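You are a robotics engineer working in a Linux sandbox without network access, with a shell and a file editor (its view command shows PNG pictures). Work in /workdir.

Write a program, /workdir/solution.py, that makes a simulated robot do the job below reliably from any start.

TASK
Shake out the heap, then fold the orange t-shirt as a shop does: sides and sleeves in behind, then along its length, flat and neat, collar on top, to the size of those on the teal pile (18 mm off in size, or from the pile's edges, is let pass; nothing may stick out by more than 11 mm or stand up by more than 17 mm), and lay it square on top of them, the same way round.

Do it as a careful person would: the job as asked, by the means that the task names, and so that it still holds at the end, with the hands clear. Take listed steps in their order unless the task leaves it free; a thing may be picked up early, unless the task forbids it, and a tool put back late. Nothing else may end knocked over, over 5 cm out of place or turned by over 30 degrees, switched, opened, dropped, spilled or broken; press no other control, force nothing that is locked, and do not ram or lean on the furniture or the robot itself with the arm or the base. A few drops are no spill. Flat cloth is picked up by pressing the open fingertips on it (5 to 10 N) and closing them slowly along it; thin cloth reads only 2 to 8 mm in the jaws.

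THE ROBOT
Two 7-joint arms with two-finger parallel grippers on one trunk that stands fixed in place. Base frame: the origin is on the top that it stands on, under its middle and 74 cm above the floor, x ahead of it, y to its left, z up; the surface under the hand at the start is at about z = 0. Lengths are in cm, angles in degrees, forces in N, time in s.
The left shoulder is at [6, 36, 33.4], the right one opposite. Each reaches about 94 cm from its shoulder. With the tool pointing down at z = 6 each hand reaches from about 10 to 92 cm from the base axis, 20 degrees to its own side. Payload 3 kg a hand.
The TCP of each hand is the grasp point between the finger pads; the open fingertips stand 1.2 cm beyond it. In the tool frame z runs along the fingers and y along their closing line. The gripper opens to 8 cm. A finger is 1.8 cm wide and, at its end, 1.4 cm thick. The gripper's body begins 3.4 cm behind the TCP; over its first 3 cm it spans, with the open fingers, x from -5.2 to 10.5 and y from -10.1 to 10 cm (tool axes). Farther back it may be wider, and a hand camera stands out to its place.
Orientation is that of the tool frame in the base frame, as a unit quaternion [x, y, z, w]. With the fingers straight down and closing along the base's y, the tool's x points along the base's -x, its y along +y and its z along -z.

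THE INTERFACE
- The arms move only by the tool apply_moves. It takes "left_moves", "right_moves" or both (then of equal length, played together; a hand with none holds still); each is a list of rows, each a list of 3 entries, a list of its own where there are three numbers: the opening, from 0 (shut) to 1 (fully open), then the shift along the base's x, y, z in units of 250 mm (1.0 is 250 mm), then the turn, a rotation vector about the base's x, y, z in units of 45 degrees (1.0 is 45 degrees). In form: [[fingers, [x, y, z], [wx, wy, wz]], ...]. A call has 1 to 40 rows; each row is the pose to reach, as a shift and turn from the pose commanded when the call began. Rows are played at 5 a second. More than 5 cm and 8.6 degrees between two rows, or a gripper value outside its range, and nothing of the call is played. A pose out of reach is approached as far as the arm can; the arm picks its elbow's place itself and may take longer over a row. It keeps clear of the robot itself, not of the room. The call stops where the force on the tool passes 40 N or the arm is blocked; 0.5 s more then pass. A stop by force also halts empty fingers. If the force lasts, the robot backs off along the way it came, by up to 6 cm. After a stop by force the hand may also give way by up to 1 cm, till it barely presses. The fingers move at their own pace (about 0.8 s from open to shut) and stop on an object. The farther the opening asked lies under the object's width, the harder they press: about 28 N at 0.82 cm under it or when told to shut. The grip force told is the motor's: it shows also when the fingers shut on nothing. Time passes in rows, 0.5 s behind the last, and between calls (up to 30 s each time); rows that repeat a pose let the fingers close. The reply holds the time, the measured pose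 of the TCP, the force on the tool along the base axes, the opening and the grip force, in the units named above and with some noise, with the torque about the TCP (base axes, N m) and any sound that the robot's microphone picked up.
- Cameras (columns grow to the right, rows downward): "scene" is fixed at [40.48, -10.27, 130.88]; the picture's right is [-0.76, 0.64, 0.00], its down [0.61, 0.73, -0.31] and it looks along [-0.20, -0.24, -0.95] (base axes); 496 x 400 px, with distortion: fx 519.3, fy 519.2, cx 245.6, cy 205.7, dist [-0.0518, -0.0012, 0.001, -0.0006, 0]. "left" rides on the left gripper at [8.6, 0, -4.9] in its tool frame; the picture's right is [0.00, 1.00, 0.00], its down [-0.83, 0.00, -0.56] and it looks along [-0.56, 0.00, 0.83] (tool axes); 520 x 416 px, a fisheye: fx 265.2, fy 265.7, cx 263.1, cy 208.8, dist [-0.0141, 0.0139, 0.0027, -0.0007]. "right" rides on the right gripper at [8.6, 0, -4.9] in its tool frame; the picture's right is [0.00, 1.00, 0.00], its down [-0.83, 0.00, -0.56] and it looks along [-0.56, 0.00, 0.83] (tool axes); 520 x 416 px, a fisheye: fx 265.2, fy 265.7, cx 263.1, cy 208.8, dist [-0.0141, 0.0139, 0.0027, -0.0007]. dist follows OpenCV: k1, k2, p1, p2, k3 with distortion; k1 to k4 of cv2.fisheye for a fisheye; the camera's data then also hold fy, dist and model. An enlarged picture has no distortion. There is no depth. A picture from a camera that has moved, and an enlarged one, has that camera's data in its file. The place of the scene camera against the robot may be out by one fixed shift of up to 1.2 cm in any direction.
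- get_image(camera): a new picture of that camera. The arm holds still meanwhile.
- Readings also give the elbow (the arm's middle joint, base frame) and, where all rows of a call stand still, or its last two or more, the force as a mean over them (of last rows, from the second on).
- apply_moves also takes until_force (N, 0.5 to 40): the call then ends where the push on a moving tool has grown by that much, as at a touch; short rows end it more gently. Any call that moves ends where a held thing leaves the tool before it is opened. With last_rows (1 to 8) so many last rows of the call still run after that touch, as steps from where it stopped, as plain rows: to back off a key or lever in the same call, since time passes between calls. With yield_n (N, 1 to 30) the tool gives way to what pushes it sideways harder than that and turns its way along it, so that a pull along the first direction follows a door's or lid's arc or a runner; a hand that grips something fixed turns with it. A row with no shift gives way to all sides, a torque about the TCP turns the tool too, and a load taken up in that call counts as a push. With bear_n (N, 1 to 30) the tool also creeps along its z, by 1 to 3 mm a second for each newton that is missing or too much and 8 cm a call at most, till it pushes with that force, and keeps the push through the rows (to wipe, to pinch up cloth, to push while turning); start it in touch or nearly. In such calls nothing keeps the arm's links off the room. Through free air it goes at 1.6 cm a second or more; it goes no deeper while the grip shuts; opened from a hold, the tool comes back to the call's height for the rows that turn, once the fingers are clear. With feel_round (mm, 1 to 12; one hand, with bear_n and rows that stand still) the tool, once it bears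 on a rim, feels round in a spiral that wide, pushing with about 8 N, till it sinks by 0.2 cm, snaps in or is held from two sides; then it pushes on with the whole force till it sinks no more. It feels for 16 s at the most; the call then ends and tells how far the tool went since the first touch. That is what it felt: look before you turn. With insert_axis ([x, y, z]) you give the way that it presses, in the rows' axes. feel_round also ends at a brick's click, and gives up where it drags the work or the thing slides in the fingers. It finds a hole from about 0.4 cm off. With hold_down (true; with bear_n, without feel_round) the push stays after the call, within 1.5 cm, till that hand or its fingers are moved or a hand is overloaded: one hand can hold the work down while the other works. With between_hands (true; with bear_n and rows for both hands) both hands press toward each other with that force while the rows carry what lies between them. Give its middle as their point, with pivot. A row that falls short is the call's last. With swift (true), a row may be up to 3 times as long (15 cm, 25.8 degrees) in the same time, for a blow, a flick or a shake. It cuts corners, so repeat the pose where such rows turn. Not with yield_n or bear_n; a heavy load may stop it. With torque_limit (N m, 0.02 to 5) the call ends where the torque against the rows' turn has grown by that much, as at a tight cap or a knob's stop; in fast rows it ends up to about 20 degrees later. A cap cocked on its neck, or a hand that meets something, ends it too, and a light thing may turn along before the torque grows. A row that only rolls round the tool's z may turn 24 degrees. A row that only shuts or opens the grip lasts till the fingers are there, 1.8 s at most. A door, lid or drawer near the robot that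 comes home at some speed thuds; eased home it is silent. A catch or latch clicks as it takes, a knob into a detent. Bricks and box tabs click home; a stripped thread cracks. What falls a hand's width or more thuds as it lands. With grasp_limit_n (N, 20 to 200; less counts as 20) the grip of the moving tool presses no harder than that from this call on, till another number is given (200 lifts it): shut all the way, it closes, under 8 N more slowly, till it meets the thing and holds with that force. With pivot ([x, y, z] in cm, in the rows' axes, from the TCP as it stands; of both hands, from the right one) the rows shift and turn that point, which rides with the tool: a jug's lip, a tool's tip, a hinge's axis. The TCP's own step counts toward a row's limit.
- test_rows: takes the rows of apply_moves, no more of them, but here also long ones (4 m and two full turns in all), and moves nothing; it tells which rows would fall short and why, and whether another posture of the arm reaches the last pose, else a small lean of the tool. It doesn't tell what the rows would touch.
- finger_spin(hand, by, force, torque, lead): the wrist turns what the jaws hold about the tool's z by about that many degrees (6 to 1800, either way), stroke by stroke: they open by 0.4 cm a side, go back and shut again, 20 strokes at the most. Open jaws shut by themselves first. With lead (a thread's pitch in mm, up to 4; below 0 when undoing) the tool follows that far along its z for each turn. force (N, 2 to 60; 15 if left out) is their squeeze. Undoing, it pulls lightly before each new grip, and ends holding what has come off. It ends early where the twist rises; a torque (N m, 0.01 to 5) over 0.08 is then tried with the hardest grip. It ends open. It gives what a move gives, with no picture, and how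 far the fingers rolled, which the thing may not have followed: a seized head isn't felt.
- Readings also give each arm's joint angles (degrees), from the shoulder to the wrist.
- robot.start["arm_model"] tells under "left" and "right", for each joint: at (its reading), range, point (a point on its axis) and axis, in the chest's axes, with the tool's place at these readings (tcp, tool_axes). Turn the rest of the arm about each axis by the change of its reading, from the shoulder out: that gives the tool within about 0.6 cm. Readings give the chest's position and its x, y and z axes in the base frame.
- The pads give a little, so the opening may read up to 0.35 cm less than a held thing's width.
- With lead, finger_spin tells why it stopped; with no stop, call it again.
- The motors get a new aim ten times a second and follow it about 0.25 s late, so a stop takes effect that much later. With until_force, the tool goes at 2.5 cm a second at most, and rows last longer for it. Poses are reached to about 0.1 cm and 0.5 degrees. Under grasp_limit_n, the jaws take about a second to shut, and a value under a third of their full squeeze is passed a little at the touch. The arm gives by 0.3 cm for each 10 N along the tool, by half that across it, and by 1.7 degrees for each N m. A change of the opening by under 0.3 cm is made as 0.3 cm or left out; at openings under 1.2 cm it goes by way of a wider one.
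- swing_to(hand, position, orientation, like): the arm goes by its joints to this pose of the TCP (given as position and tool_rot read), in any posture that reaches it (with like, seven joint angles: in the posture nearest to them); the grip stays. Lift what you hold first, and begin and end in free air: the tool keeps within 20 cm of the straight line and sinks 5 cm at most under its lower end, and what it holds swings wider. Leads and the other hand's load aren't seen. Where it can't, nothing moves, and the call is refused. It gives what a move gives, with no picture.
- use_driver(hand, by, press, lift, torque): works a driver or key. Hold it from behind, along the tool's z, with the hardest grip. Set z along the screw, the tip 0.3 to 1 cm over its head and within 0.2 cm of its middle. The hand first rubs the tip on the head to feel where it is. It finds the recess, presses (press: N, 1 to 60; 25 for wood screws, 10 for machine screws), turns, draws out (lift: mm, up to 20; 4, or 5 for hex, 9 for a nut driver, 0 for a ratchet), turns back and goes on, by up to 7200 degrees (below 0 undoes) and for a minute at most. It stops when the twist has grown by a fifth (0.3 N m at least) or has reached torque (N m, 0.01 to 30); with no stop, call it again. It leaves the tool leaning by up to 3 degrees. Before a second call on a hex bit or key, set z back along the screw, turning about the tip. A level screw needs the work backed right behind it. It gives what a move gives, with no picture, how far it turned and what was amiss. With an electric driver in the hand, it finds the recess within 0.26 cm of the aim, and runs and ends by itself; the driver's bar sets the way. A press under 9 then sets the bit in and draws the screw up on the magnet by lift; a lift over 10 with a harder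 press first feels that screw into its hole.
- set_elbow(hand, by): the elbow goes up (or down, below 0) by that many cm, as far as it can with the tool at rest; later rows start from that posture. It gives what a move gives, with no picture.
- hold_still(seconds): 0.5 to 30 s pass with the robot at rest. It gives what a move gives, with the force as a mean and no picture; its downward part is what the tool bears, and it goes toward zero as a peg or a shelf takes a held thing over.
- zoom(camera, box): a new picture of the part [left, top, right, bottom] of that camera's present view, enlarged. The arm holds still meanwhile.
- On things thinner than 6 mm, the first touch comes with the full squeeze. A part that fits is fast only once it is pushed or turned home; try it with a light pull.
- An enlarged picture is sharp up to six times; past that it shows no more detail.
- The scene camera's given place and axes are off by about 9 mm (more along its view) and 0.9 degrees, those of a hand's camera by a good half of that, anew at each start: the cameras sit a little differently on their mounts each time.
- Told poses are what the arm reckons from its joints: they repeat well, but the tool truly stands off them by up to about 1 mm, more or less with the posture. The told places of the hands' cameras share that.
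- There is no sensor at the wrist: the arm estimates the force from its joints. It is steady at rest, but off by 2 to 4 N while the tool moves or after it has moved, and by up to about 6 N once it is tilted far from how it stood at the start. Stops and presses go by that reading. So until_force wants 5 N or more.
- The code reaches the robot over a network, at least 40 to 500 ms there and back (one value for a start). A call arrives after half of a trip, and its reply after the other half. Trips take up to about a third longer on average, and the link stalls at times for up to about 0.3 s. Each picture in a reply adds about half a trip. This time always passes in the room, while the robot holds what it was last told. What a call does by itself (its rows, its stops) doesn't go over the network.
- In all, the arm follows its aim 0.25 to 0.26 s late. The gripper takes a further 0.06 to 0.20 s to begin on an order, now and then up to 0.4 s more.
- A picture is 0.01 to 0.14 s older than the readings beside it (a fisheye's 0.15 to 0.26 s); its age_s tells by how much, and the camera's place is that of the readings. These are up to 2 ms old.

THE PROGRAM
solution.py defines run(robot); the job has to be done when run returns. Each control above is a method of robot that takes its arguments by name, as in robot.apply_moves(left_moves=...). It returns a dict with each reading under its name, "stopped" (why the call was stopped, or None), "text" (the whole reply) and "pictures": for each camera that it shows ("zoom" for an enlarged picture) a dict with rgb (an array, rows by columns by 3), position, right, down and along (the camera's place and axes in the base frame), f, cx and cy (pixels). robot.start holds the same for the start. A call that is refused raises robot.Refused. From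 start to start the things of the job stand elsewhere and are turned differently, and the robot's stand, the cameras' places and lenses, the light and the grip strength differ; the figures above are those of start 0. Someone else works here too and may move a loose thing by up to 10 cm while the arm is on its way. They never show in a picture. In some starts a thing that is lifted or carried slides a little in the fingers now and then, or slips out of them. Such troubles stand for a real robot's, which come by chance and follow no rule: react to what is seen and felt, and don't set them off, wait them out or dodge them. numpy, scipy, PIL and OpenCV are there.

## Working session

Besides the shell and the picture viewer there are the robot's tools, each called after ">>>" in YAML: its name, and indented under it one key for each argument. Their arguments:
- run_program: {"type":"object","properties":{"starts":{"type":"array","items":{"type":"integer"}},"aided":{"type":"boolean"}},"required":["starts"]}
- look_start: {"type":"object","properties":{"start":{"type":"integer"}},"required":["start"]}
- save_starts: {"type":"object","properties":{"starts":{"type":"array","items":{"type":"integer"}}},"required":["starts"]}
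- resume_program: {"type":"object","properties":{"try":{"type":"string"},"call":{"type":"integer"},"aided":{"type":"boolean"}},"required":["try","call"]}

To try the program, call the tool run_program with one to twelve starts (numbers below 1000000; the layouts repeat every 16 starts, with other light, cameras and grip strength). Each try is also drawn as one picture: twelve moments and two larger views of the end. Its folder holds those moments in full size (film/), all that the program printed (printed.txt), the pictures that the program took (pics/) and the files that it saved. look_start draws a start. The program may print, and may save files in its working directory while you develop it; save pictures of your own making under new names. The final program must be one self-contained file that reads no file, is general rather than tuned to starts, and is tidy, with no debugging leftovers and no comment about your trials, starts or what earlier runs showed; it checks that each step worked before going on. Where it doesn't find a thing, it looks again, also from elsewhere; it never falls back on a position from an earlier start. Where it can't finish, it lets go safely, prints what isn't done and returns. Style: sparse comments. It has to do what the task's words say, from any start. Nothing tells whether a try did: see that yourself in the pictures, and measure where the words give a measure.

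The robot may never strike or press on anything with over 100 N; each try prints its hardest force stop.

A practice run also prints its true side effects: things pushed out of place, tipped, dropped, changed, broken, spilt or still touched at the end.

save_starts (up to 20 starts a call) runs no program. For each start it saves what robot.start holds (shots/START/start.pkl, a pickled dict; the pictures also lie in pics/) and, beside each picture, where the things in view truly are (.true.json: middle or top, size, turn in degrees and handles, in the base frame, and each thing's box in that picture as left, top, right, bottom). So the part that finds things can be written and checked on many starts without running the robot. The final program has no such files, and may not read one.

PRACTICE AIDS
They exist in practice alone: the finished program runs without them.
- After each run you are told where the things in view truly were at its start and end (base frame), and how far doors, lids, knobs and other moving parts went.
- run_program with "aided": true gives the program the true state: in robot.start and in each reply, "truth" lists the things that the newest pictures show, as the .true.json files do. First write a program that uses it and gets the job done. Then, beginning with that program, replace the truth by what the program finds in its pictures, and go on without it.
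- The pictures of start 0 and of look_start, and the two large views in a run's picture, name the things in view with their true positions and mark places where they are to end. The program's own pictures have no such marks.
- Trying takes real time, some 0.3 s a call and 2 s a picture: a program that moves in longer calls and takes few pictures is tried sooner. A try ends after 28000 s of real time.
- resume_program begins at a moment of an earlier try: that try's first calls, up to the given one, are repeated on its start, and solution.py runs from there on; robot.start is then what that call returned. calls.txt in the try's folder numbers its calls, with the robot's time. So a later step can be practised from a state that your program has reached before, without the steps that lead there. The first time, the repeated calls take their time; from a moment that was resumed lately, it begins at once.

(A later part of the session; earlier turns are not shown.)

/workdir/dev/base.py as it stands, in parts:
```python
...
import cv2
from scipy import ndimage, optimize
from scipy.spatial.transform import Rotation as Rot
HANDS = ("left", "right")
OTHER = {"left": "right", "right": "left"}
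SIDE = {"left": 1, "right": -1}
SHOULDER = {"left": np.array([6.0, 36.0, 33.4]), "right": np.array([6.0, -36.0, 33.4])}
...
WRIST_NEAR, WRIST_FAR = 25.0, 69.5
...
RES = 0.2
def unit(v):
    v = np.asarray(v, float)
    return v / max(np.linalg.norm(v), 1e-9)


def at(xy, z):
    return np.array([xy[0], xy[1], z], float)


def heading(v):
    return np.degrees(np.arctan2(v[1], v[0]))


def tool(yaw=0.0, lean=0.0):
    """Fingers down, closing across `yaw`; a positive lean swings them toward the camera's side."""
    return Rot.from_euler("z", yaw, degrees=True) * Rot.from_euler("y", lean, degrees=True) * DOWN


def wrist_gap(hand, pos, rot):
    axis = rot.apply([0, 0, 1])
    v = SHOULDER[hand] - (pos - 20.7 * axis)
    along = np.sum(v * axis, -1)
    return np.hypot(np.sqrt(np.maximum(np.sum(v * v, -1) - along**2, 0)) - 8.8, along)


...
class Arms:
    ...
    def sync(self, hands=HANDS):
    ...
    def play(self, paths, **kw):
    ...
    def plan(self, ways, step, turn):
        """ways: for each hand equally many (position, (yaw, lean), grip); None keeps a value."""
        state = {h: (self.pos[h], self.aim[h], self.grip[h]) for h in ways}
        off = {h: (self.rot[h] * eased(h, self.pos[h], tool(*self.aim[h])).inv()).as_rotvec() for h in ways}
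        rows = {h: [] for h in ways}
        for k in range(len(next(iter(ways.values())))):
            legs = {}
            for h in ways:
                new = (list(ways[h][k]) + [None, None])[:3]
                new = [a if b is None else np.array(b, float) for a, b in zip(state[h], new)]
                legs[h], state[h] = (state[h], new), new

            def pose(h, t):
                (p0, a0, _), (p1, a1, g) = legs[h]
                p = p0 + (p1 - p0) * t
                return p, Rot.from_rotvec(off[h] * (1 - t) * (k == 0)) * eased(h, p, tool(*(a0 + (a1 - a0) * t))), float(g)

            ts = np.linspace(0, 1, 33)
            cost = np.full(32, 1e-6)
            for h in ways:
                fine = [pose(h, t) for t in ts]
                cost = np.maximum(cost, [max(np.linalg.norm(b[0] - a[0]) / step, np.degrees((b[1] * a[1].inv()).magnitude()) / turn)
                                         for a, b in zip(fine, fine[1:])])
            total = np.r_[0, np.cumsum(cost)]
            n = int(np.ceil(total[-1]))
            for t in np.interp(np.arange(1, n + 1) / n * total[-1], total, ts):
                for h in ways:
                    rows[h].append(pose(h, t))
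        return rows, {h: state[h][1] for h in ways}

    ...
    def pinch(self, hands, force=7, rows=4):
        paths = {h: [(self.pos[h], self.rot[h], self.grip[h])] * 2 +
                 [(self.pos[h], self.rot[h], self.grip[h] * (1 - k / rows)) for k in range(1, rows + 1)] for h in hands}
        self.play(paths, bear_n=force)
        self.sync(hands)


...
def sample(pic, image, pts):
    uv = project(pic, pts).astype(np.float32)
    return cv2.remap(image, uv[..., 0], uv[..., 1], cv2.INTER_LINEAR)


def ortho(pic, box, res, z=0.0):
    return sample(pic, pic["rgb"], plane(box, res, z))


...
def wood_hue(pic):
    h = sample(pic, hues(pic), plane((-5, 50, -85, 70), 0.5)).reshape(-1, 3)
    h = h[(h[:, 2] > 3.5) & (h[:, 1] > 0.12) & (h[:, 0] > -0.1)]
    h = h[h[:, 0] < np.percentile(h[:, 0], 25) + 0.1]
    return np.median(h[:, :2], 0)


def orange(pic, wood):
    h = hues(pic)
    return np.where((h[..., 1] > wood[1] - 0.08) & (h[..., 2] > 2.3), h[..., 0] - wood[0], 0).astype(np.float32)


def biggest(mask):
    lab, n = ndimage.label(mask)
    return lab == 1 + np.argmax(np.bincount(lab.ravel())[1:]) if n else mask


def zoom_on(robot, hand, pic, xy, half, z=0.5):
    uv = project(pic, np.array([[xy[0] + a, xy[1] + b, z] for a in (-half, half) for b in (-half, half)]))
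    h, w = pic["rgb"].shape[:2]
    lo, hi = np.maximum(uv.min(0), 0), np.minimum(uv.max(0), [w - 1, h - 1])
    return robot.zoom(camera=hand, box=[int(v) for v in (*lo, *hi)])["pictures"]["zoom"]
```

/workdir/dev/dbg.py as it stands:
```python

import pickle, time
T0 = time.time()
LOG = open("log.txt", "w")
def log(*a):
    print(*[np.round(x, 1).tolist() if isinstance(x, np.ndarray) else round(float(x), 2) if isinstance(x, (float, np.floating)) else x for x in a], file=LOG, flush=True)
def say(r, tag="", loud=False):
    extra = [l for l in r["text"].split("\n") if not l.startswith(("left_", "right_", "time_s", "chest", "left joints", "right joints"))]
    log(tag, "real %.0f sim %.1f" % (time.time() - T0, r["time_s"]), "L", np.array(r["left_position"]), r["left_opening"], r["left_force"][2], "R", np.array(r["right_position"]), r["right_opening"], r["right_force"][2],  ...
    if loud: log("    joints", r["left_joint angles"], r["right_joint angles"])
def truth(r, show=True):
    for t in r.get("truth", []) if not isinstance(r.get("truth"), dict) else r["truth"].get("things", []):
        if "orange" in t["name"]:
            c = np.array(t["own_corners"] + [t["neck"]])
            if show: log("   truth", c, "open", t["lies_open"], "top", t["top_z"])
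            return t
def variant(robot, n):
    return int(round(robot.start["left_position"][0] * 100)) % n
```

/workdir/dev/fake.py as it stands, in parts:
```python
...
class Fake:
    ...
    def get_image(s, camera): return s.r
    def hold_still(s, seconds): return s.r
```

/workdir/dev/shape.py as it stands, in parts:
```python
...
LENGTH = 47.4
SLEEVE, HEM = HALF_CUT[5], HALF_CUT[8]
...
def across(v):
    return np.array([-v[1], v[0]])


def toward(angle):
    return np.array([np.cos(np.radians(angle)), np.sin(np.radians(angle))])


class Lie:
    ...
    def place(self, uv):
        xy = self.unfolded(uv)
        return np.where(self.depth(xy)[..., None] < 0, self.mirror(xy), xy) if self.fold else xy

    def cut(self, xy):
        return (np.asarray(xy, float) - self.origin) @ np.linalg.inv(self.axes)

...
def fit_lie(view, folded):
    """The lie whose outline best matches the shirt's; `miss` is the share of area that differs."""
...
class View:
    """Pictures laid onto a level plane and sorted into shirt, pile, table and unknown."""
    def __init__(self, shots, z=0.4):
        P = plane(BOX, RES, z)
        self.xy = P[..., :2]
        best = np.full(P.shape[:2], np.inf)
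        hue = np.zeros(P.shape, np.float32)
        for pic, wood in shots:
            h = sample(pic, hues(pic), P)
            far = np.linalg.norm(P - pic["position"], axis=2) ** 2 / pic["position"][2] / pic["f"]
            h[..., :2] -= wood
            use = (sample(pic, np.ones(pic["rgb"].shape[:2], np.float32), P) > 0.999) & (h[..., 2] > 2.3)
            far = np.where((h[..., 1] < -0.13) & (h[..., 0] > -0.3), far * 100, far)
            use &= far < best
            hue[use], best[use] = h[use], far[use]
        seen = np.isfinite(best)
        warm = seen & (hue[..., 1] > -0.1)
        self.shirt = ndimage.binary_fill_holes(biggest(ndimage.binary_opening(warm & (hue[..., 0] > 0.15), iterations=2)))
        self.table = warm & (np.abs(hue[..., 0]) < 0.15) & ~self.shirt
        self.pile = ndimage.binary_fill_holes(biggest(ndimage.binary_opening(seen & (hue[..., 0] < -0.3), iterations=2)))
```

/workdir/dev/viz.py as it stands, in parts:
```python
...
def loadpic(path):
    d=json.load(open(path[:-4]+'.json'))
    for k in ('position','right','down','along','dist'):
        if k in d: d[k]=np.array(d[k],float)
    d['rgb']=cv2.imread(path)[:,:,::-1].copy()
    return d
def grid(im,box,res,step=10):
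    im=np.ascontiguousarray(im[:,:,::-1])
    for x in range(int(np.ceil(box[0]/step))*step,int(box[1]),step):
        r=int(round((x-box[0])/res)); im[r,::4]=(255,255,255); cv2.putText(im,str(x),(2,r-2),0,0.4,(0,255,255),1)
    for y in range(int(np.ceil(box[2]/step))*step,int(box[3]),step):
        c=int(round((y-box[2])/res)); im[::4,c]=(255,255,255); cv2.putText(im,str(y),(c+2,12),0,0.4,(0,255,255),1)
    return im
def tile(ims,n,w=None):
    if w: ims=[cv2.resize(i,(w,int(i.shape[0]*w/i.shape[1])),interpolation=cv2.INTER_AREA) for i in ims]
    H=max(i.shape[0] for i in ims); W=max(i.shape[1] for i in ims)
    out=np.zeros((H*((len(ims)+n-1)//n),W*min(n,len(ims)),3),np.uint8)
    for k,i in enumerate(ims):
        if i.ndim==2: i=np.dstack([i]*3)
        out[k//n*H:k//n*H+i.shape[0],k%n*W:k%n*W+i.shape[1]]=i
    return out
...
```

View /workdir/start0/pics/000_scene.png

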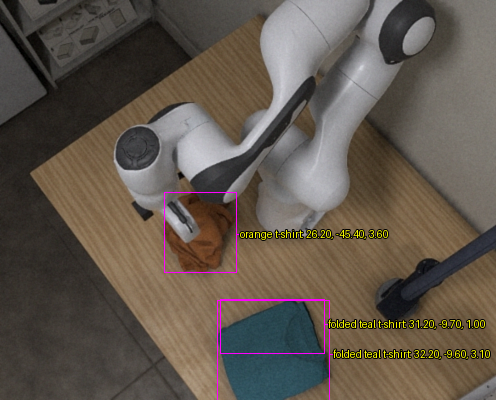

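```bash
cd /workdir; ls runs/009_start0 runs/009_start0/pics runs/010_start6/pics; cat runs/009_start0/log.txt; cat runs/010_start6/log.txt; cat shots/0/pics/*scene.true.json | head -150
```

```text
runs/009_start0:
calls.txt
film
film.png
log.txt
pics
printed.txt
solution.py

runs/009_start0/pics:
000_left.json
000_left.png
000_right.json
000_right.png
000_scene.json
000_scene.png
002_left.json
002_left.png
003_right.json
003_right.png
011_left.json
011_left.png
015_left.json
015_left.png
019_left.json
019_left.png
023_left.json
023_left.png
029_left.json
029_left.png

runs/010_start6/pics:
030_left.json
030_left.png
031_left.json
031_left.png
032_zoom.json
032_zoom.png
037_left.json
037_left.png
038_right.json
038_right.png
042_left.json
042_left.png
047_left.json
047_left.png
048_zoom.json
048_zoom.png
049_zoom.json
049_zoom.png
   truth [[26.6, -38.1, 0.3], [28.3, -46.6, 2.0], [16.1, -47.0, 0.1], [33.9, -40.0, 0.1], [21.4, -54.7, 0.3]] open 0.17 top 13.2
   truth [[26.6, -38.1, 0.3], [28.3, -46.6, 2.0], [16.1, -47.0, 0.1], [33.9, -40.0, 0.1], [21.4, -54.7, 0.3]] open 0.17 top 13.2
tip [35.8, -39.8]
pinch real 65 sim 14.2 L [42.0, 55.0, 45.0] 8.0 0.4 R [34.7, -40.4, 1.5] 0.4 7.3  
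SHORT real 136 sim 23.9 L [40.0, 66.0, 42.0] 8.0 -1.0 R [38.0, 22.0, 73.7] 0.37 1.3  ['right hand out of reach, approached as far as the arm can: row 2 (row 2: the arm is stretched; short by 2.3 cm and 0.0 degrees)']
    joints [43.7, -32.5, -80.4, 108.0, 0.5, 98.8, -119.1] [55.4, 28.5, 15.4, 25.2, -10.5, 96.1, -26.7]
lifted real 136 sim 23.9 L [40.0, 66.0, 42.0] 8.0 -1.0 R [38.0, 22.0, 73.7] 0.37 1.3  ['right hand out of reach, approached as far as the arm can: row 2 (row 2: the arm is stretched; short by 2.3 cm and 0.0 degrees)']
   truth [[42.9, 21.5, 39.1], [32.4, 21.2, 21.6], [39.1, 18.9, 23.0], [38.2, 22.2, 72.4], [45.2, 22.8, 45.9]] open 0.11 top 74.3
length 51.87
tail real 170 sim 29.5 L [40.0, 66.0, 42.0] 8.0 -0.1 R [37.9, 6.0, 27.8] 0.37 2.5  
   truth [[42.3, 18.4, 0.8], [33.9, 34.1, 0.2], [38.8, 28.8, 0.4], [37.9, 5.7, 26.5], [40.8, 5.2, 0.2]] open 0.24 top 27.9
tip [34.0, 33.9] [33.5, 32.4]
pinch real 245 sim 42.5 L [33.4, 32.5, 1.6] 0.43 7.0 R [38.0, 6.0, 27.8] 0.37 0.9  
   truth [[42.3, 18.4, 0.8], [33.8, 34.2, 0.1], [38.8, 28.8, 0.4], [37.9, 5.7, 26.5], [40.7, 5.2, 0.2]] open 0.23 top 27.9
stretch real 274 sim 46.2 L [40.0, 56.4, 44.8] 0.37 -0.8 R [39.9, 3.7, 44.9] 0.37 -1.2  
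    joints [22.5, -41.3, -39.8, 129.4, -24.9, 85.4, -97.4] [44.0, -7.4, 5.1, 109.7, 0.7, 77.7, -41.3]
   truth [[43.5, 34.2, 26.0], [40.6, 57.6, 42.4], [39.2, 41.6, 10.6], [39.9, 3.5, 43.6], [41.2, 15.1, 19.0]] open 0.17 top 45.1
laid real 310 sim 52.1 L [27.0, 63.9, 4.8] 0.4 0.6 R [20.0, 11.2, 4.9] 0.37 0.4  
    joints [75.1, -16.7, -141.1, 159.1, -54.1, 12.9, -103.9] [65.2, 23.4, 7.1, 137.5, -8.8, 19.5, -10.2]
look real 328 sim 59.2 L [42.0, 38.1, 49.9] 7.97 0.5 R [35.0, -24.9, 34.9] 7.97 0.3  
   truth [[39.4, 37.2, 1.0], [21.5, 60.3, 0.4], [51.2, 44.1, 0.1], [19.2, 10.3, 0.6], [44.6, 18.2, 0.2]] open 0.65 top 2.9
   truth [[40.4, 39.9, 0.7], [26.7, 67.2, 0.2], [54.4, 42.7, -2.8], [18.2, 16.6, 1.7], [42.0, 19.7, 0.2]] open 0.67 top 2.9
down real 295 sim 62.9 L [28.2, 63.6, 1.9] 3.19 -1.3 R [49.0, 27.9, 1.8] 3.24 0.1  
    joints [-14.2, 22.1, -23.1, 155.1, 61.9, 9.5, -156.4] [42.4, 70.0, 23.8, 57.5, -27.0, 57.6, -54.5]
pinch real 326 sim 68.9 L [28.2, 63.6, 1.6] 0.41 6.8 R [49.0, 28.1, 1.4] 0.32 6.9  
   truth [[40.6, 39.9, 0.7], [26.4, 67.0, 0.3], [54.6, 41.8, -2.8], [18.4, 16.3, 1.7], [42.7, 20.0, 0.2]] open 0.65 top 2.9
   truth [[40.6, 39.9, 0.7], [26.4, 67.0, 0.3], [54.6, 41.8, -2.8], [18.4, 16.3, 1.7], [42.7, 20.0, 0.2]] open 0.65 top 2.9
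up real 364 sim 72.9 L [42.0, 55.9, 47.8] 0.4 -2.0 R [42.0, 14.7, 47.6] 0.32 -0.3  
shake real 378 sim 74.7 L [42.0, 56.0, 47.8] 0.4 0.4 R [42.0, 14.8, 47.7] 0.32 -1.2  
   truth [[40.8, 54.8, 15.0], [42.0, 59.8, 45.8], [44.2, 22.0, 32.6], [39.5, 19.6, 9.0], [40.5, 11.8, 36.3]] open 0.12 top 47.6
laid real 418 sim 79.4 L [24.0, 57.9, 2.8] 0.4 0.7 R [22.0, 16.7, 2.6] 0.32 0.2  
    joints [-2.5, 15.5, -36.0, 164.8, 41.6, 17.1, -169.8] [49.4, 35.3, 21.1, 123.5, -28.8, 26.2, 3.4]
look real 432 sim 85.3 L [44.0, 32.9, 47.8] 7.99 -2.9 R [34.9, -25.1, 34.6] 7.99 0.1  
   truth [[53.1, 56.4, -1.1], [24.1, 61.7, 0.8], [35.9, 23.8, 1.3], [53.7, 19.4, -5.6], [31.0, 13.1, 0.2]] open 0.78 top 2.5
{"time_s": 0.0, "things": [{"name": "orange t-shirt", "centre": [26.2, -45.4, 3.6], "corners": [[36.2, -39.1, 1.0], [28.7, -34.8, 1.2], [14.8, -46.4, 0.5], [23.2, -55.2, 0.2]], "top_z": 13.2, "own_corners": [[26.6, -38.1, 0.3], [28.3, -46.6, 2.0], [16.1, -47.0, 0.1], [33.9, -40.0, 0.1]], "lies_open": 0.17, "neck": [21.4, -54.7, 0.3], "box": [164, 192, 236, 272]}, {"name": "folded teal t-shirt", "centre": [32.2, -9.6, 3.1], "size": [21.5, 24.4, 2.1], "yaw": 72.0, "tilt": 0, "foot_top_z": [2.1, 4.1], "box": [217, 300, 329, 411]}, {"name": "folded teal t-shirt", "centre": [31.2, -9.7, 1.0], "size": [21.5, 24.4, 2.1], "yaw": 69.0, "tilt": 0, "foot_top_z": [-0.2, 2.2], "box": [220, 299, 324, 353]}]}
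```

```bash
cd /workdir; python -c "
import sys; sys.path.insert(0,'dev')
from viz import *
B=(-6,66,-30,80)
ims=[]
for p in ['runs/010_start6/pics/030_left.png','runs/010_start6/pics/047_left.png','runs/009_start0/pics/029_left.png','runs/009_start9/pics/029_left.png']:
    try: ims.append(grid(ortho(loadpic(p),B,0.2),B,0.2))
    except Exception as e: print(p,e)
cv2.imwrite('pics/a.png',tile(ims,2))
"; ls runs/009_start9/pics
```

```text
runs/009_start9/pics/029_left.png [Errno 2] No such file or directory: 'runs/009_start9/pics/029_left.json'
000_left.json
000_left.png
000_right.json
000_right.png
000_scene.json
000_scene.png
002_left.json
002_left.png
003_right.json
003_right.png
011_left.json
011_left.png
015_left.json
015_left.png
019_left.json
019_left.png
023_left.json
023_left.png
028_left.json
028_left.png
```

View /workdir/pics/a.png

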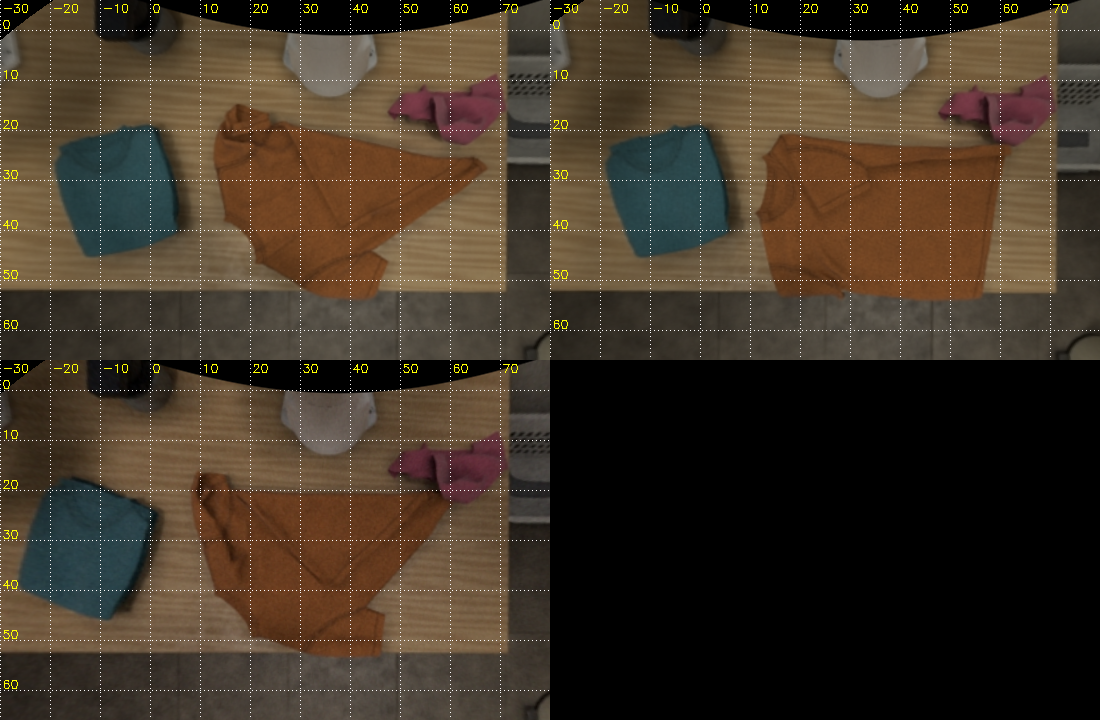

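```bash
cd /workdir; python -c "
import json,glob,pickle,numpy as np
for n in range(16):
    T=None
    for f in sorted(glob.glob(f'shots/{n}/pics/*.true.json')):
        t=[x for x in json.load(open(f))['things'] if 'teal' in x['name']]
        if t: T=max(t,key=lambda x:x['centre'][2]); break
    s=pickle.load(open(f'shots/{n}/start.pkl','rb'))
    if T is None: print(n,'none'); continue
    c=np.array(T['centre'][:2]); y=np.radians(T['yaw']-90); a=np.array([np.cos(y),np.sin(y)]); b=np.array([-a[1],a[0]])
    R=c-12.2*a-8.5*b; L=c-12.2*a+8.5*b
    cs=np.array([c+i*12.2*a+j*10.75*b for i in(-1,1) for j in(-1,1)])
    print(n,c,T['yaw'],T['size'],'R',R.round(1),'r',np.hypot(*(R-[6,-36])).round(1),'L',L.round(1),'ymax',cs[:,1].max().round(1),'ymin',cs[:,1].min().round(1),'| start',np.round(s['left_position']),np.round(s['right_position']))
"; ls shots/0 shots/0/pics; python -c "
import pickle; s=pickle.load(open('/workdir/shots/0/start.pkl','rb')); print(s['arm_model']['right'])"
```

```text
0 [32.2 -9.6] 72.0 [21.5, 24.4, 2.1] R [ 18.  -13.9] r 25.1 L [23.2  2.3] ymax 4.4 ymin -23.6 | start [59. -1. 29.] [ 32. -45.  32.]
1 [32.4 -6.4] 115.0 [21.5, 24.4, 2.1] R [ 24.9 -19.3] r 25.3 L [17.8 -3.9] ymax 8.5 ymin -21.3 | start [55. -9. 35.] [ 46. -51.  33.]
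2 [28.8 -6.2] 95.0 [21.5, 24.4, 2.1] R [ 17.4 -15.7] r 23.2 L [15.9  1.2] ymax 5.6 ymin -18.0 | start [55. -3. 30.] [ 35. -49.  34.]
3 [ 33.7 -15.7] 91.0 [21.5, 24.4, 2.1] R [ 21.7 -24.4] r 19.5 L [21.4 -7.4] ymax -4.7 ymin -26.7 | start [49. -0. 31.] [ 41. -53.  27.]
4 [31.5 -8.3] 75.0 [21.5, 24.4, 2.1] R [ 17.5 -13.4] r 25.4 L [21.9  3.1] ymax 5.2 ymin -21.8 | start [57. -9. 37.] [ 44. -50.  33.]
5 [32.  -5.3] 78.0 [21.5, 24.4, 2.1] R [ 18.3 -11.1] r 27.8 L [21.8  5.6] ymax 7.8 ymin -18.4 | start [57. -1. 30.] [ 42. -54.  38.]
6 [32.5 -4.5] 107.0 [21.5, 24.4, 2.1] R [ 23.3 -16.2] r 26.3 L [18.3  0.1] ymax 9.3 ymin -18.3 | start [55. -2. 37.] [ 44. -50.  28.]
7 [33.7 -8.3] 92.0 [21.5, 24.4, 2.1] R [ 21.8 -17.2] r 24.5 L [21.2 -0.2] ymax 2.9 ymin -19.5 | start [ 58. -10.  27.] [ 44. -51.  32.]
8 [29.1 -6.9] 117.0 [21.5, 24.4, 2.1] R [ 22.1 -20. ] r 22.7 L [14.4 -4.9] ymax 8.2 ymin -22.0 | start [ 55. -11.  32.] [ 35. -51.  30.]
9 [27.8 -6.1] 111.0 [21.5, 24.4, 2.1] R [ 19.5 -18.4] r 22.1 L [13.4 -2.5] ymax 8.3 ymin -20.5 | start [54. -4. 28.] [ 36. -42.  27.]
10 [29.6 -9.3] 78.0 [21.5, 24.4, 2.1] R [ 15.9 -15.1] r 23.1 L [19.4  1.6] ymax 3.8 ymin -22.4 | start [51. -7. 35.] [ 35. -49.  37.]
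11 [30.3 -5.4] 116.0 [21.5, 24.4, 2.1] R [ 23.1 -18.4] r 24.5 L [15.6 -3.1] ymax 9.6 ymin -20.4 | start [ 55. -10.  30.] [ 40. -55.  33.]
12 [ 31.  -14.9] 82.0 [21.5, 24.4, 2.1] R [ 17.7 -21.6] r 18.6 L [20.1 -4.8] ymax -2.6 ymin -27.2 | start [58. -7. 29.] [ 47. -50.  38.]
13 [ 32.9 -14.5] 70.0 [21.5, 24.4, 2.1] R [ 18.5 -18.3] r 21.7 L [24.3 -2.3] ymax -0.2 ymin -28.8 | start [61. -4. 29.] [ 43. -48.  34.]
14 [ 35.1 -14.7] 91.0 [21.5, 24.4, 2.1] R [ 23.1 -23.4] r 21.2 L [22.8 -6.4] ymax -3.7 ymin -25.7 | start [52. -1. 30.] [ 42. -47.  28.]
15 [ 32.2 -14.9] 121.0 [21.5, 24.4, 2.1] R [ 26.1 -28.5] r 21.5 L [ 17.4 -13.9] ymax 0.6 ymin -30.4 | start [ 55. -11.  31.] [ 36. -42.  37.]
shots/0:
pics
start.pkl

shots/0/pics:
000_left.json
000_left.png
000_left.true.json
000_right.json
000_right.png
000_right.true.json
000_scene.json
000_scene.png
000_scene.true.json
{'at': [6.22, -56.64, -23.57, 163.28, -20.52, 72.17, -0.73], 'range': [[-164.0, 164.0], [-99.0, 99.0], [-164.0, 164.0], [6.0, 174.0], [-164.0, 164.0], [-33.0, 179.0], [-209.0, 119.0]], 'point': [[6.0, -36.0, 0.0], [6.0, -36.0, 0.0], [-20.24, -38.86, 17.38], [-15.74, -41.69, 23.7], [23.14, -45.07, 19.29], [23.14, -45.07, 19.29], [31.93, -45.18, 8.58]], 'axis': [[0.0, 0.0, 1.0], [-0.1084, 0.9941, 0.0], [-0.8303, -0.0905, 0.55], [0.1192, 0.935, 0.3339], [0.9518, -0.012, -0.3064], [0.0127, 0.9999, 0.0003], [-0.0003, 0.0003, -1.0]], 'slides': [False, False, False, False, False, False, False], 'tcp': [31.93, -45.18, -1.42], 'tool_axes': [[-1.0, -0.0001, 0.0003], [-0.0001, 1.0, 0.0003], [-0.0003, 0.0003, -1.0]]}
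```

```bash
cd /workdir; cat > dev/job.py <<'EOF'


class Setback(Exception):
    pass


def pinch_aim(hand, xy, yaw, lean=0):
    """Yaw within the wrist's range and the lean nearest to the wanted one that reaches xy, or None."""
    middle = heading(np.asarray(xy) - SHOULDER[hand][:2]) - 45 * SIDE[hand]
    yaw = middle + (yaw - middle + 180) % 360 - 180
    if abs(yaw - middle) < 152:
        for a in sorted(range(-12, 31), key=lambda a: abs(a - lean)):
            if WRIST_NEAR <= wrist_gap(hand, at(xy, 1.6), tool(yaw, a)) <= WRIST_FAR:
                return yaw, a


def snap(view, xy, margin):
    """The point nearest to xy that lies `margin` inside the shirt's outline."""
    inside = ndimage.distance_transform_edt(~view.table) * RES
    pts = view.xy[view.shirt & (np.abs(inside - margin) < 0.15)]
    return pts[np.argmin(np.linalg.norm(pts - xy, axis=1))]


def edge_line(pts, down, sign, skip=(7, 3)):
    """A side edge as a point and a direction; sign picks the side."""
    v, u = pts @ down, pts @ across(down) * sign
    bins = np.arange(v.min() + skip[0], v.max() - skip[1], 1.0)
    far = np.array([u[np.abs(v - b) < 0.5].max() for b in bins])
    slope, offset = stats.siegelslopes(far, bins)
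    point = down * bins.mean() + across(down) * sign * (offset + slope * bins.mean() + RES / 2)
    return point, unit(down + across(down) * sign * slope)


def ends(pts, point, down):
    """Where a line through the shirt enters and leaves it."""
    v = ((pts - point) @ down)[np.abs((pts - point) @ across(down)) < 0.6]
    return point + down * v.min(), point + down * v.max()


LOOK = ([44, 33, 48], (0, 22), 1)
PARK = {"left": ([42, 52, 45], (-45, 0), 1), "right": ([38, -38, 38], (45, 0), 1)}
FACING = {"left": -90, "right": 90}


class Job:
    def __init__(self, robot):
        self.robot, self.arms, self.wood = robot, Arms(robot), {}

    def go(self, step=4.5, turn=7.5, **ways):
        if not self.arms.go(step, turn, **ways):
            raise Setback(self.arms.last["stopped"] or "a place was out of reach")

    def picture(self, hand):
        reply = self.robot.get_image(camera=hand)
        truth(reply)
        pic = reply["pictures"][hand]
        if hand not in self.wood:
            self.wood[hand] = wood_hue(pic)
        return pic

    def view(self, *hands, z=0.4):
        self.shots = [(self.picture(h), self.wood[h]) for h in hands]
        return View(self.shots, z)

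    def holds(self, hand):
        return self.arms.grip[hand] == 0 and self.arms.last[hand + "_opening"] > 0.12

    def take(self, opening=0.4, top=0.4, **spots):
        """Pinch the cloth at each hand's (xy, aim)."""
        arms = self.arms
        for attempt in range(3):
            self.go(**{h: [(at(xy, top + 12), aim, opening), (at(xy, top + 4),), (at(xy, top + 1.7),)] for h, (xy, aim) in spots.items()})
            arms.pinch(list(spots), rows=2)
            say(arms.last, "pinch", True)
            spots = {h: s for h, s in spots.items() if not self.holds(h)}
            if not spots:
                return
            self.go(**{h: [(arms.pos[h] + [0, 0, 3],), (None, None, opening)] for h in spots})
        raise Setback("the cloth would not come between the fingers")

    def release(self, *hands, opening=0.35):
        arms = self.arms
        self.go(**{h: [(None, None, opening)] for h in hands})
        self.go(**{h: [(arms.pos[h] + [0, 0, 3],), (arms.pos[h] + [0, 0, 14],)] for h in hands})

    def shake(self, *hands, depth=9):
        arms = self.arms
        if not arms.play({h: [(arms.pos[h] - [0, 0, depth * s], arms.rot[h], 0) for s in (1, 0, 1, 0, 0)] for h in hands}, swift=True):
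            raise Setback("the shake was cut short")

    def survey(self):
        self.go(left=[LOOK, ()], right=[([36, -45, 35], (0, 20), 1), ()])
        view = self.view("left", "right")
        self.front = np.percentile([view.xy[column, j, 0].max() for j, column in enumerate(view.table.T) if column.any()], 50)
        self.pile_left = view.xy[view.pile][:, 1].max()
        log("front", self.front, "pile left", self.pile_left)
        return view

    def take_tip(self, view):
        pts = view.xy[view.shirt]
        d = unit([1, 0.55])
        xy = pts[np.argmax(pts @ d)] - 1.2 * d
        log("tip", xy)
        aim = pinch_aim("left", xy, heading(xy - SHOULDER["left"][:2]) + 180)
        if aim and MODE != "D":
            self.go(left=[([42, 0, 35], (aim[0] / 2, 0)), (at(xy + 3 * d, 22), aim)], right=[([25, -70, 42], (0, 0)), ()])
            self.take(0.5, left=(xy, aim))
            self.go(left=[(at(xy + [1, 4], 30),), ([36, -28, 58], (-170, 0))])
            self.go(left=[([38, 5, 66], (-110, 0))], right=[([36, -50, 42], (45, 0))])
            return "left"
        aim = pinch_aim("right", xy, heading(d), 10)
        self.go(right=[(at(xy + 3 * d, 16), aim)])
        self.take(0.5, right=(xy, aim))
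        self.go(right=[(at(xy + [4, 0], 62), (45, 0))], left=[PARK["left"]])
        return "right"

    def hang_length(self, watcher):
        pic, pos = self.picture(watcher), self.arms.pos[OTHER[watcher]]
        side = at(across(unit((pos - pic["position"])[:2])), 0)
        S, Z = np.meshgrid(np.arange(-25, 25, RES), np.arange(0, pos[2], RES))
        P = at(pos, 0) + S[..., None] * side + Z[..., None] * np.array([0, 0, 1])
        seen = biggest(ndimage.binary_opening(sample(pic, orange(pic, self.wood[watcher]), P) > 0.15, iterations=2))
        if not seen.any():
            raise Setback("nothing hangs from the hand")
        return pos[2] - Z[seen].min()

    def take_lowest(self, hand):
        """Shake the shirt from one hand, trail its lowest tip on the table and pinch that with the other."""
        other = OTHER[hand]
        s = SIDE[other]
        y = 26 + 10 * s
        self.go(**{hand: [([38, y - 14 * s, 66], (FACING[hand], 0))], other: [([40, y + 30 * s, 42], (FACING[other], -38), 1)]})
        self.shake(hand)
        self.robot.hold_still(seconds=0.8)
        length = self.hang_length(other)
        log("length", length)
        self.go(**{hand: [([38, y, length + 3],), ([38, y - 30 * s, max(length - 24, 12)],)]})
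        self.go(**{other: [([38, y + 4 * s, 22], (FACING[other], 0), 0.6), ()]})
        view = self.view(other)
        pts = view.xy[view.shirt]
        tip = pts[pts[:, 1] * s > (pts[:, 1] * s).max() - 1].mean(0)
        xy = tip + 1.8 * unit(pts[np.linalg.norm(pts - tip, axis=1) < 5].mean(0) - tip)
        log("tail", tip, xy)
        self.take(0.55, **{other: (xy, pinch_aim(other, xy, FACING[other]))})
        return length

    def lay_diagonal(self, length):
        span = length + 1
        self.go(left=[([40, 40, 40], (-90, 0)), ([40, 36 + span / 2, 45],)], right=[([40, 5, 40], (90, 0)), ([40, 36 - span / 2, 45],)])
        self.shake(*HANDS, depth=7)
        y = 37 + span / 2
        self.go(left=[([54, y, 31],), ([26.5, y, 3.5],)], right=[([54, y - span, 31],), ([19.5, y - span, 3.5], (90, 5))])
        self.release("left")
        self.go(left=[LOOK, ()])

    def spread(self, hand):
        for attempt in range(3):
            for regrasp in range(4):
                length = self.take_lowest(hand)
                if length > 48:
                    break
                self.go(**{hand: [(None, None, 1)]})
                self.go(**{hand: [(self.arms.pos[hand] + [0, 5 * SIDE[hand], 20],)], OTHER[hand]: [(self.arms.pos[OTHER[hand]] + [0, 0, 25],)]})
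                hand = OTHER[hand]
            self.lay_diagonal(length)
            view = self.view("left")
            lie = fit_lie(view, True)
            log("lie", lie.q, "miss", lie.miss)
            zoom_on(self.robot, "left", self.shots[0][0], lie.place([0, 3]), 10)
            held = self.arms.pos["right"][:2]
            if np.linalg.norm(lie.place(HEM) - held) < 10:
                return view, lie
            self.release("right")
            self.go(right=[PARK["right"]])
            xy = snap(view, held, 1.5)
            self.take(0.5, left=(xy, pinch_aim("left", xy, -90)))
            self.go(left=[([38, 25, 55],)])
            hand = "left"
        raise Setback("the shirt would not open")

    def lay_open(self, view, lie):
        """Hold the shirt by one side and lay it out front up, collar to the left."""
        xy = snap(view, lie.place([GRIP_U, 0.62 * GRIP_U - 3.6]), 1.7)
        grip, corner = lie.cut(xy), HEM - [1.0, 1.3]
        log("sleeve", xy, grip)
        self.take(left=(xy, pinch_aim("left", xy, heading(lie.down))))
        hem = max(9, self.pile_left + 1.5)
        yl, yr = hem + LENGTH - grip[1], hem + LENGTH - corner[1]
        rise, end = grip[0] - corner[0], self.front - 8.8 + corner[0]
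        self.go(left=[([44, yl - 6, 30], (-90, 0)), ([38, yl, 52 + rise],)], right=[([32, yr + 2, 30], (90, 0)), ([38, yr, 52],)])
        self.shake(*HANDS, depth=6)
        self.picture("left")
        self.go(step=3.5, left=[([19.5, yl, 47 + rise],), (), (), ([19.5, yl, 44 + rise],), ([end - 1, yl, 4 + rise],), ([end + rise - 1, yl, 3],)],
                right=[([19.5, yr, 47],), (), (), ([19.5, yr, 44],), ([end - 1, yr, 4],), ([end - 0.5, yr, 3],)])
        say(self.arms.last, "laid open", True)
        self.release(*HANDS)
        self.go(left=[LOOK, ()], right=[PARK["right"], ()])
        view = self.view("left")
        lie = fit_lie(view, False)
        log("open", lie.q, "miss", lie.miss)
        zoom_on(self.robot, "left", self.shots[0][0], lie.place([0, 3]), 10)
        return view, lie

    def take_line(self, view, point, down):
        """Pinch both ends of a fold line that runs down the shirt."""
        top, hem = ends(view.xy[view.shirt], point, down)
        top, hem = top + 2.3 * down, hem - 2.0 * down
        self.take(left=(top, pinch_aim("left", top, heading(down))), right=(hem, pinch_aim("right", hem, heading(-down), 10)))
        return top, hem

    def fold_inner(self, view, lie):
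        a, b = lie.place([[-HALF_TOP, 3], [-HALF_HEM, LENGTH]])
        top, hem = self.take_line(view, a, unit(b - a))
        x, span = self.front - 25, np.linalg.norm(top - hem)
        yr = max(9, self.pile_left + 1.5) + 2
        yl = yr + span
        self.go(step=3, left=[([x + 21, yl, 21], (-90, 0)), (), (), ([x + 1.5, yl, 3.2],), ([x, yl, 2.6],)],
                right=[([x + 21, yr, 21], (90, 10)), (), (), ([x + 1.5, yr, 3.2],), ([x, yr, 2.6],)])
        say(self.arms.last, "inner", True)
        self.release(*HANDS)
        self.go(left=[LOOK, ()], right=[PARK["right"], ()])
        return self.view("left", z=0.7)

    def fold_outer(self, view):
        point, down = edge_line(view.xy[view.shirt], np.array([0, -1.0]), -1)
        log("inner edge", point, heading(down))
        a = point - 20 * down + across(down) * 2 * HALF_TOP
        b = point + 20 * down + across(down) * 2 * HALF_HEM
        top, hem = self.take_line(view, a, unit(b - a))
        out = at(across(down), 0)

        def way(xy, height):
            base, up = at(xy, 1.6), np.array([0, 0, 1.0])
            return [(base + height * (up - 0.8 * out),), (base + height * up - (height + 1) * out,), (), (), (base + 1.6 * up - 2 * out,), (base + up - 0.7 * out,)]

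        self.go(step=2.5, left=way(top, 18), right=way(hem, HEM_LIFT))
        say(self.arms.last, "outer", True)
        self.release(*HANDS)
        self.go(left=[LOOK, ()], right=[PARK["right"], ()])
        return self.view("left", z=0.8)

    def find_pile(self):
        self.go(left=[([38, -8, 42], (0, 25), 1), ()], right=[([30, -60, 40], (20, 0)), ()])
        view = self.view("left", z=3.6)
        pts = view.xy[view.pile].astype(np.float32)
        centre, size, angle = cv2.minAreaRect(pts)
        down = toward((angle + 45) % 90 - 45)
        zoom_on(self.robot, "left", self.shots[0][0], centre, 17, 4)
        log("pile", np.array(centre), np.array(size), heading(down) + 90)
        return np.array(centre), down

    def stack(self, view):
        pts = view.xy[view.shirt]
        (p, a), (q, b) = (edge_line(pts, np.array([0, -1.0]), s) for s in (-1, 1))
        down = unit(a + b)
        side = across(down)
        v = (pts @ down).min() + FOLD_AT
        p, q = p + a * (v - p @ down) / (a @ down), q + b * (v - q @ down) / (b @ down)
        log("strip", p, q, "width", (q - p) @ side, heading(a), heading(b), "length", np.ptp(pts @ down))
        centre, along = self.find_pile()
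        inner, outer = p + 2.3 * side, q - 2.3 * side
        aims = {"left": pinch_aim("left", outer, heading(-side), -10), "right": pinch_aim("right", inner, heading(side), -10)}
        self.go(left=[([50, 30, 35], (-120, 0)), (at(outer + 4 * side, 25), aims["left"])],
                right=[([35, -20, 35], (20, 0)), (at(inner - 2 * side, 25), aims["right"])])
        self.take(0.45, 1.0, left=(outer, aims["left"]), right=(inner, aims["right"]))
        half, turn = np.linalg.norm(outer - inner) / 2, (heading(along) - heading(down) + 180) % 360 - 180
        start = (inner + outer) / 2

        def pose(xy, z, share):
            d = toward(heading(side) + turn * share)
            return {h: (at(xy + SIDE[h] * half * d, z), (aims[h][0] + turn * share, aims[h][1])) for h in HANDS}

        top, far = 4.1, centre + along * 12.2
        over = far - along * 22.5
        poses = [pose(start, 31, 0)]
        poses += [pose(start + (far - 10 * along - start) * t, 34, t) for t in (0.25, 0.5, 0.75, 1)]
        poses += [pose(over, top + 28, 1)] * 6
        self.go(step=2.5, turn=6, **{h: [p[h] for p in poses] for h in HANDS})
        say(self.arms.last, "over", True)
        self.picture("left"); self.robot.get_image(camera="scene")
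        poses = [pose(over, top + 25.5, 1), pose(far - 2 * along, top + 4.5, 1), pose(far - 0.8 * along, top + 3.2, 1)]
        self.go(step=2, **{h: [p[h] for p in poses] for h in HANDS})
        say(self.arms.last, "stacked", True)
        self.release(*HANDS)
        self.go(left=[([45, 20, 35], (-45, 0))], right=[([35, -50, 35], (45, 0))])
        self.go(left=[([38, -8, 42], (0, 25), 1), ()], right=[([30, -60, 40], (20, 0)), ()])
        self.view("left", z=5)
        zoom_on(self.robot, "left", self.shots[0][0], centre, 17, 5)


GRIP_U, HALF_TOP, HALF_HEM, HEM_LIFT, FOLD_AT, MODE = 20, 10.5, 10.0, 11, 24.4, "A"
EOF
sed -i 's/from scipy import ndimage, optimize/from scipy import ndimage, optimize, stats/' dev/base.py
cat > dev/dry.py <<'EOF'

GRIP_U, HALF_TOP, HALF_HEM, HEM_LIFT, FOLD_AT, MODE = 20, 10.5, 10.0, 11, 24.4, "A"
PILES = [((32.2,-9.6),72),((28.8,-6.2),95),((33.7,-15.7),91),((29.1,-6.9),117),((27.8,-6.1),111),((29.6,-9.3),78),((31,-14.9),82),((32.9,-14.5),70),((32.2,-14.9),121)]
def run(robot):
    J = Job(robot); A = J.arms
    k = variant(robot, 3)
    def go(tag, **kw):
        ok = A.go(**kw); say(A.last, tag + (" ok" if ok else " FAIL"), True)
        if not ok: print(tag, "FAIL", A.last["text"][-300:])
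    go("look", left=[LOOK], right=[([36, -45, 35], (0, 20), 1)])
    xy = np.array([34.7, -40.4]); d = unit([1, .55])
    aim = pinch_aim("left", xy, heading(xy - SHOULDER["left"][:2]) + 180); log(aim)
    go("toheap", left=[([42, 0, 35], (aim[0] / 2, 0)), (at(xy + 3 * d, 22), aim)], right=[([25, -70, 42], (0, 0)), ()])
    go("lift", left=[(at(xy + [1, 4], 30),), ([36, -28, 58], (-170, 0))])
    go("over", left=[([38, 5, 66], (-110, 0))], right=[([36, -50, 42], (45, 0))])
    go("hold", left=[([38, 30, 66], (-90, 0))], right=[([40, -14, 42], (90, -38), 1)])
    go("side", left=[([38, 48, 57],), ([19.5, 48, 52],), ([19.5, 48, 49],), ([58, 48, 9],), ([62, 48, 3],)], right=[([38, 10.4, 52], (90, 0)), ([19.5, 10.4, 47],), ([19.5, 10.4, 44],), ([58, 10.4, 4],), ([58.5, 10.4, 3],)])
    go("inner", left=[([48, 54, 21],), ([27.3, 54, 2.6],)], right=[([48, 12, 21], (90, 10)), ([27.3, 12, 2.6],)])
    go("rag", left=[([27, 58, 8], None, 0), ([19, 58, 8],)])
    A.robot.get_image(camera="left")
    r = robot.apply_moves(left_moves=[[0, [0, 0, -0.02 * i], [0, 0, 0]] for i in range(1, 13)], until_force=5); A.last = r; A.sync(); say(r, "ragtouch")
    go("up", left=[([25, 58, 15],), LOOK], right=[([30, 0, 25],), PARK["right"]])
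    lean = (-10, -5, 0)[k]
    inner, outer = np.array([28.8, 33.]), np.array([45., 33.]); side = np.array([1., 0])
    aims = {"left": pinch_aim("left", outer, 180, lean), "right": pinch_aim("right", inner, 0, lean)}; log(aims)
    go("midabove", left=[([50, 30, 35], (-120, 0)), (at(outer + 4 * side, 25), aims["left"])], right=[([35, -20, 35], (20, 0)), (at(inner - 2 * side, 25), aims["right"])])
    go("mid", left=[(at(outer, 12),), (at(outer, 2),)], right=[(at(inner, 12),), (at(inner, 2),)])
    robot.get_image(camera="scene")
    half = 8.1; start = (inner + outer) / 2
    for j, (c, yaw) in enumerate(PILES[k::3]):
        along = toward(yaw - 90); turn = yaw; centre = np.array(c)
        def pose(xy, z, share):
            d = toward(turn * share)
            return {h: (at(xy + SIDE[h] * half * d, z), (aims[h][0] + turn * share, aims[h][1])) for h in HANDS}
        top, far = 4.1, centre + along * 12.2
        over = far - along * 22.5
        poses = [pose(start, 31, 0)] + [pose(start + (far - 10 * along - start) * t, 34, t) for t in (0.25, 0.5, 0.75, 1)] if j == 0 else [pose(far - 10 * along, 34, 1)]
        go("carry %s %s" % (c, yaw), **{h: [p[h] for p in poses] for h in HANDS})
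        poses = [pose(over, top + 28, 1), pose(over, top + 25.5, 1), pose(far - 2 * along, top + 4.5, 1), pose(far - 0.8 * along, top + 3.2, 1)]
        go("lay %s %s" % (c, yaw), **{h: [p[h] for p in poses] for h in HANDS})
        go("up", **{h: [pose(far - 10 * along, 34, 1)[h]] for h in HANDS})
EOF
cd dev; cat base.py shape.py dbg.py job.py dry.py > ../solution.py; cd ..; python - <<'EOF'
import pickle
for n in range(16):
    s=pickle.load(open(f'/workdir/shots/{n}/start.pkl','rb')); print(n,int(round(s['left_position'][0]*100))%3,end=' | ')
EOF
mkdir -p /tmp/w; cd /tmp/w; python -c "
import sys; sys.path.insert(0,'/workdir/dev')
import fake, runpy
ns=runpy.run_path('/workdir/solution.py')
class F(fake.Fake):
    def apply_moves(s,**kw):
        kw.pop('until_force',None); return super().apply_moves(**kw)
ns['run'](F(0))
"; cat log.txt | cut -c1-150 | grep -v joints
```

```text
0 2 | 1 1 | 2 2 | 3 0 | 4 2 | 5 2 | 6 1 | 7 2 | 8 0 | 9 0 | 10 0 | 11 1 | 12 2 | 13 2 | 14 0 | 15 2 | look ok real 0 sim 2.8 L [44.0, 33.0, 48.0] 8.0 0.0 R [36.0, -45.0, 35.0] 8.0 0.0  
(np.float64(-249.41108756502666), 14)Traceback (most recent call last):
  File "<string>", line 8, in <module>
    ns['run'](F(0))
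    ~~~~~~~~~^^^^^^
  File "/workdir/solution.py", line 644, in run
    go("toheap", left=[([42, 0, 35], (aim[0] / 2, 0)), (at(xy + 3 * d, 22), aim)], right=[([25, -70, 42], (0, 0)), ()])
    ~~^^^^^^^^^^^^^^^^^^^^^^^^^^^^^^^^^^^^^^^^^^^^^^^^^^^^^^^^^^^^^^^^^^^^^^^^^^^^^^^^^^^^^^^^^^^^^^^^^^^^^^^^^^^^^^^^^
  File "/workdir/solution.py", line 639, in go
    ok = A.go(**kw); say(A.last, tag + (" ok" if ok else " FAIL"), True)
  File "/workdir/solution.py", line 121, in go
    rows, aim = self.plan(ways, step, turn)
                ~~~~~~~~~^^^^^^^^^^^^^^^^^^
  File "/workdir/solution.py", line 110, in plan
    fine = [pose(h, t) for t in ts]
            ~~~~^^^^^^
  File "/workdir/solution.py", line 103, in pose
    (p0, a0, _), (p1, a1, g) = legs[h]
                 ^^^^^^^^^^^
ValueError: not enough values to unpack (expected 3, got 2)
```

```bash
cd /workdir/dev; sed -i 's/new = (list(ways\[h\]\[k\]) + \[None, None\])\[:3\]/new = (list(ways[h][k]) + [None] * 3)[:3]/' base.py; cat base.py shape.py dbg.py job.py dry.py > ../solution.py; cd /tmp/w; python -c "
import sys; sys.path.insert(0,'/workdir/dev')
import fake, runpy
ns=runpy.run_path('/workdir/solution.py')
class F(fake.Fake):
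    def apply_moves(s,**kw):
        kw.pop('until_force',None); return super().apply_moves(**kw)
ns['run'](F(0))
"; cat log.txt | cut -c1-150 | grep -v joints; wc -l /workdir/dev/*.py
```

```text
look ok real 0 sim 2.8 L [44.0, 33.0, 48.0] 8.0 0.0 R [36.0, -45.0, 35.0] 8.0 0.0  
(np.float64(-249.41108756502666), 14)
toheap ok real 0 sim 10.4 L [37.3, -39.0, 22.0] 8.0 0.0 R [25.0, -70.0, 42.0] 8.0 0.0  
lift ok real 0 sim 13.8 L [36.0, -28.0, 58.0] 8.0 0.0 R [25.0, -70.0, 42.0] 8.0 0.0  
over ok real 0 sim 16.4 L [38.0, 5.0, 66.0] 8.0 0.0 R [36.0, -50.0, 42.0] 8.0 0.0  
hold ok real 0 sim 19.0 L [38.0, 30.0, 66.0] 8.0 0.0 R [40.0, -14.0, 42.0] 8.0 0.0  
side ok real 0 sim 25.2 L [62.0, 48.0, 3.0] 8.0 0.0 R [58.5, 10.4, 3.0] 8.0 0.0  
inner ok real 0 sim 28.6 L [27.3, 54.0, 2.6] 8.0 0.0 R [27.3, 12.0, 2.6] 8.0 0.0  
rag ok real 0 sim 30.4 L [19.0, 58.0, 8.0] 0.4 0.0 R [27.3, 12.0, 2.6] 8.0 0.0  
ragtouch real 0 sim 33.6 L [19.0, 58.0, 2.0] 0.4 0.0 R [27.3, 12.0, 2.6] 8.0 0.0  
up ok real 0 sim 38.4 L [44.0, 33.0, 48.0] 8.0 0.0 R [38.0, -38.0, 38.0] 8.0 0.0  
{'left': (np.float64(-180.00000000000003), 0), 'right': (np.float64(0.0), 0)}
midabove ok real 0 sim 45.2 L [49.0, 33.0, 25.0] 8.0 0.0 R [26.8, 33.0, 25.0] 8.0 0.0  
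mid ok real 0 sim 47.4 L [45.0, 33.0, 2.0] 8.0 0.0 R [28.8, 33.0, 2.0] 8.0 0.0  
carry (33.7, -15.7) 91 ok real 0 sim 52.8 L [35.8, -7.6, 34.0] 8.0 0.0 R [36.0, -23.8, 34.0] 8.0 0.0  
lay (33.7, -15.7) 91 ok real 0 sim 56.2 L [45.0, -7.4, 7.3] 8.0 0.0 R [45.2, -23.6, 7.3] 8.0 0.0  
up ok real 0 sim 58.4 L [35.8, -7.6, 34.0] 8.0 0.0 R [36.0, -23.8, 34.0] 8.0 0.0  
carry (29.6, -9.3) 78 ok real 0 sim 59.6 L [33.4, -1.8, 34.0] 8.0 0.0 R [30.1, -17.7, 34.0] 8.0 0.0  
lay (29.6, -9.3) 78 ok real 0 sim 63.0 L [42.4, -3.7, 7.3] 8.0 0.0 R [39.1, -19.6, 7.3] 8.0 0.0  
up ok real 0 sim 65.2 L [33.4, -1.8, 34.0] 8.0 0.0 R [30.1, -17.7, 34.0] 8.0 0.0  
carry (32.2, -14.9) 121 ok real 0 sim 67.2 L [29.9, -6.8, 34.0] 8.0 0.0 R [38.3, -20.7, 34.0] 8.0 0.0  
lay (32.2, -14.9) 121 ok real 0 sim 70.6 L [37.8, -2.1, 7.3] 8.0 0.0 R [46.1, -16.0, 7.3] 8.0 0.0  
up ok real 0 sim 72.8 L [29.9, -6.8, 34.0] 8.0 0.0 R [38.3, -20.7, 34.0] 8.0 0.0  
  188 /workdir/dev/base.py
   23 /workdir/dev/common.py
   18 /workdir/dev/dbg.py
   41 /workdir/dev/dry.py
   66 /workdir/dev/exp1.py
   17 /workdir/dev/exp2.py
   24 /workdir/dev/fake.py
  291 /workdir/dev/job.py
  134 /workdir/dev/shape.py
   33 /workdir/dev/viz.py
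  835 total
```

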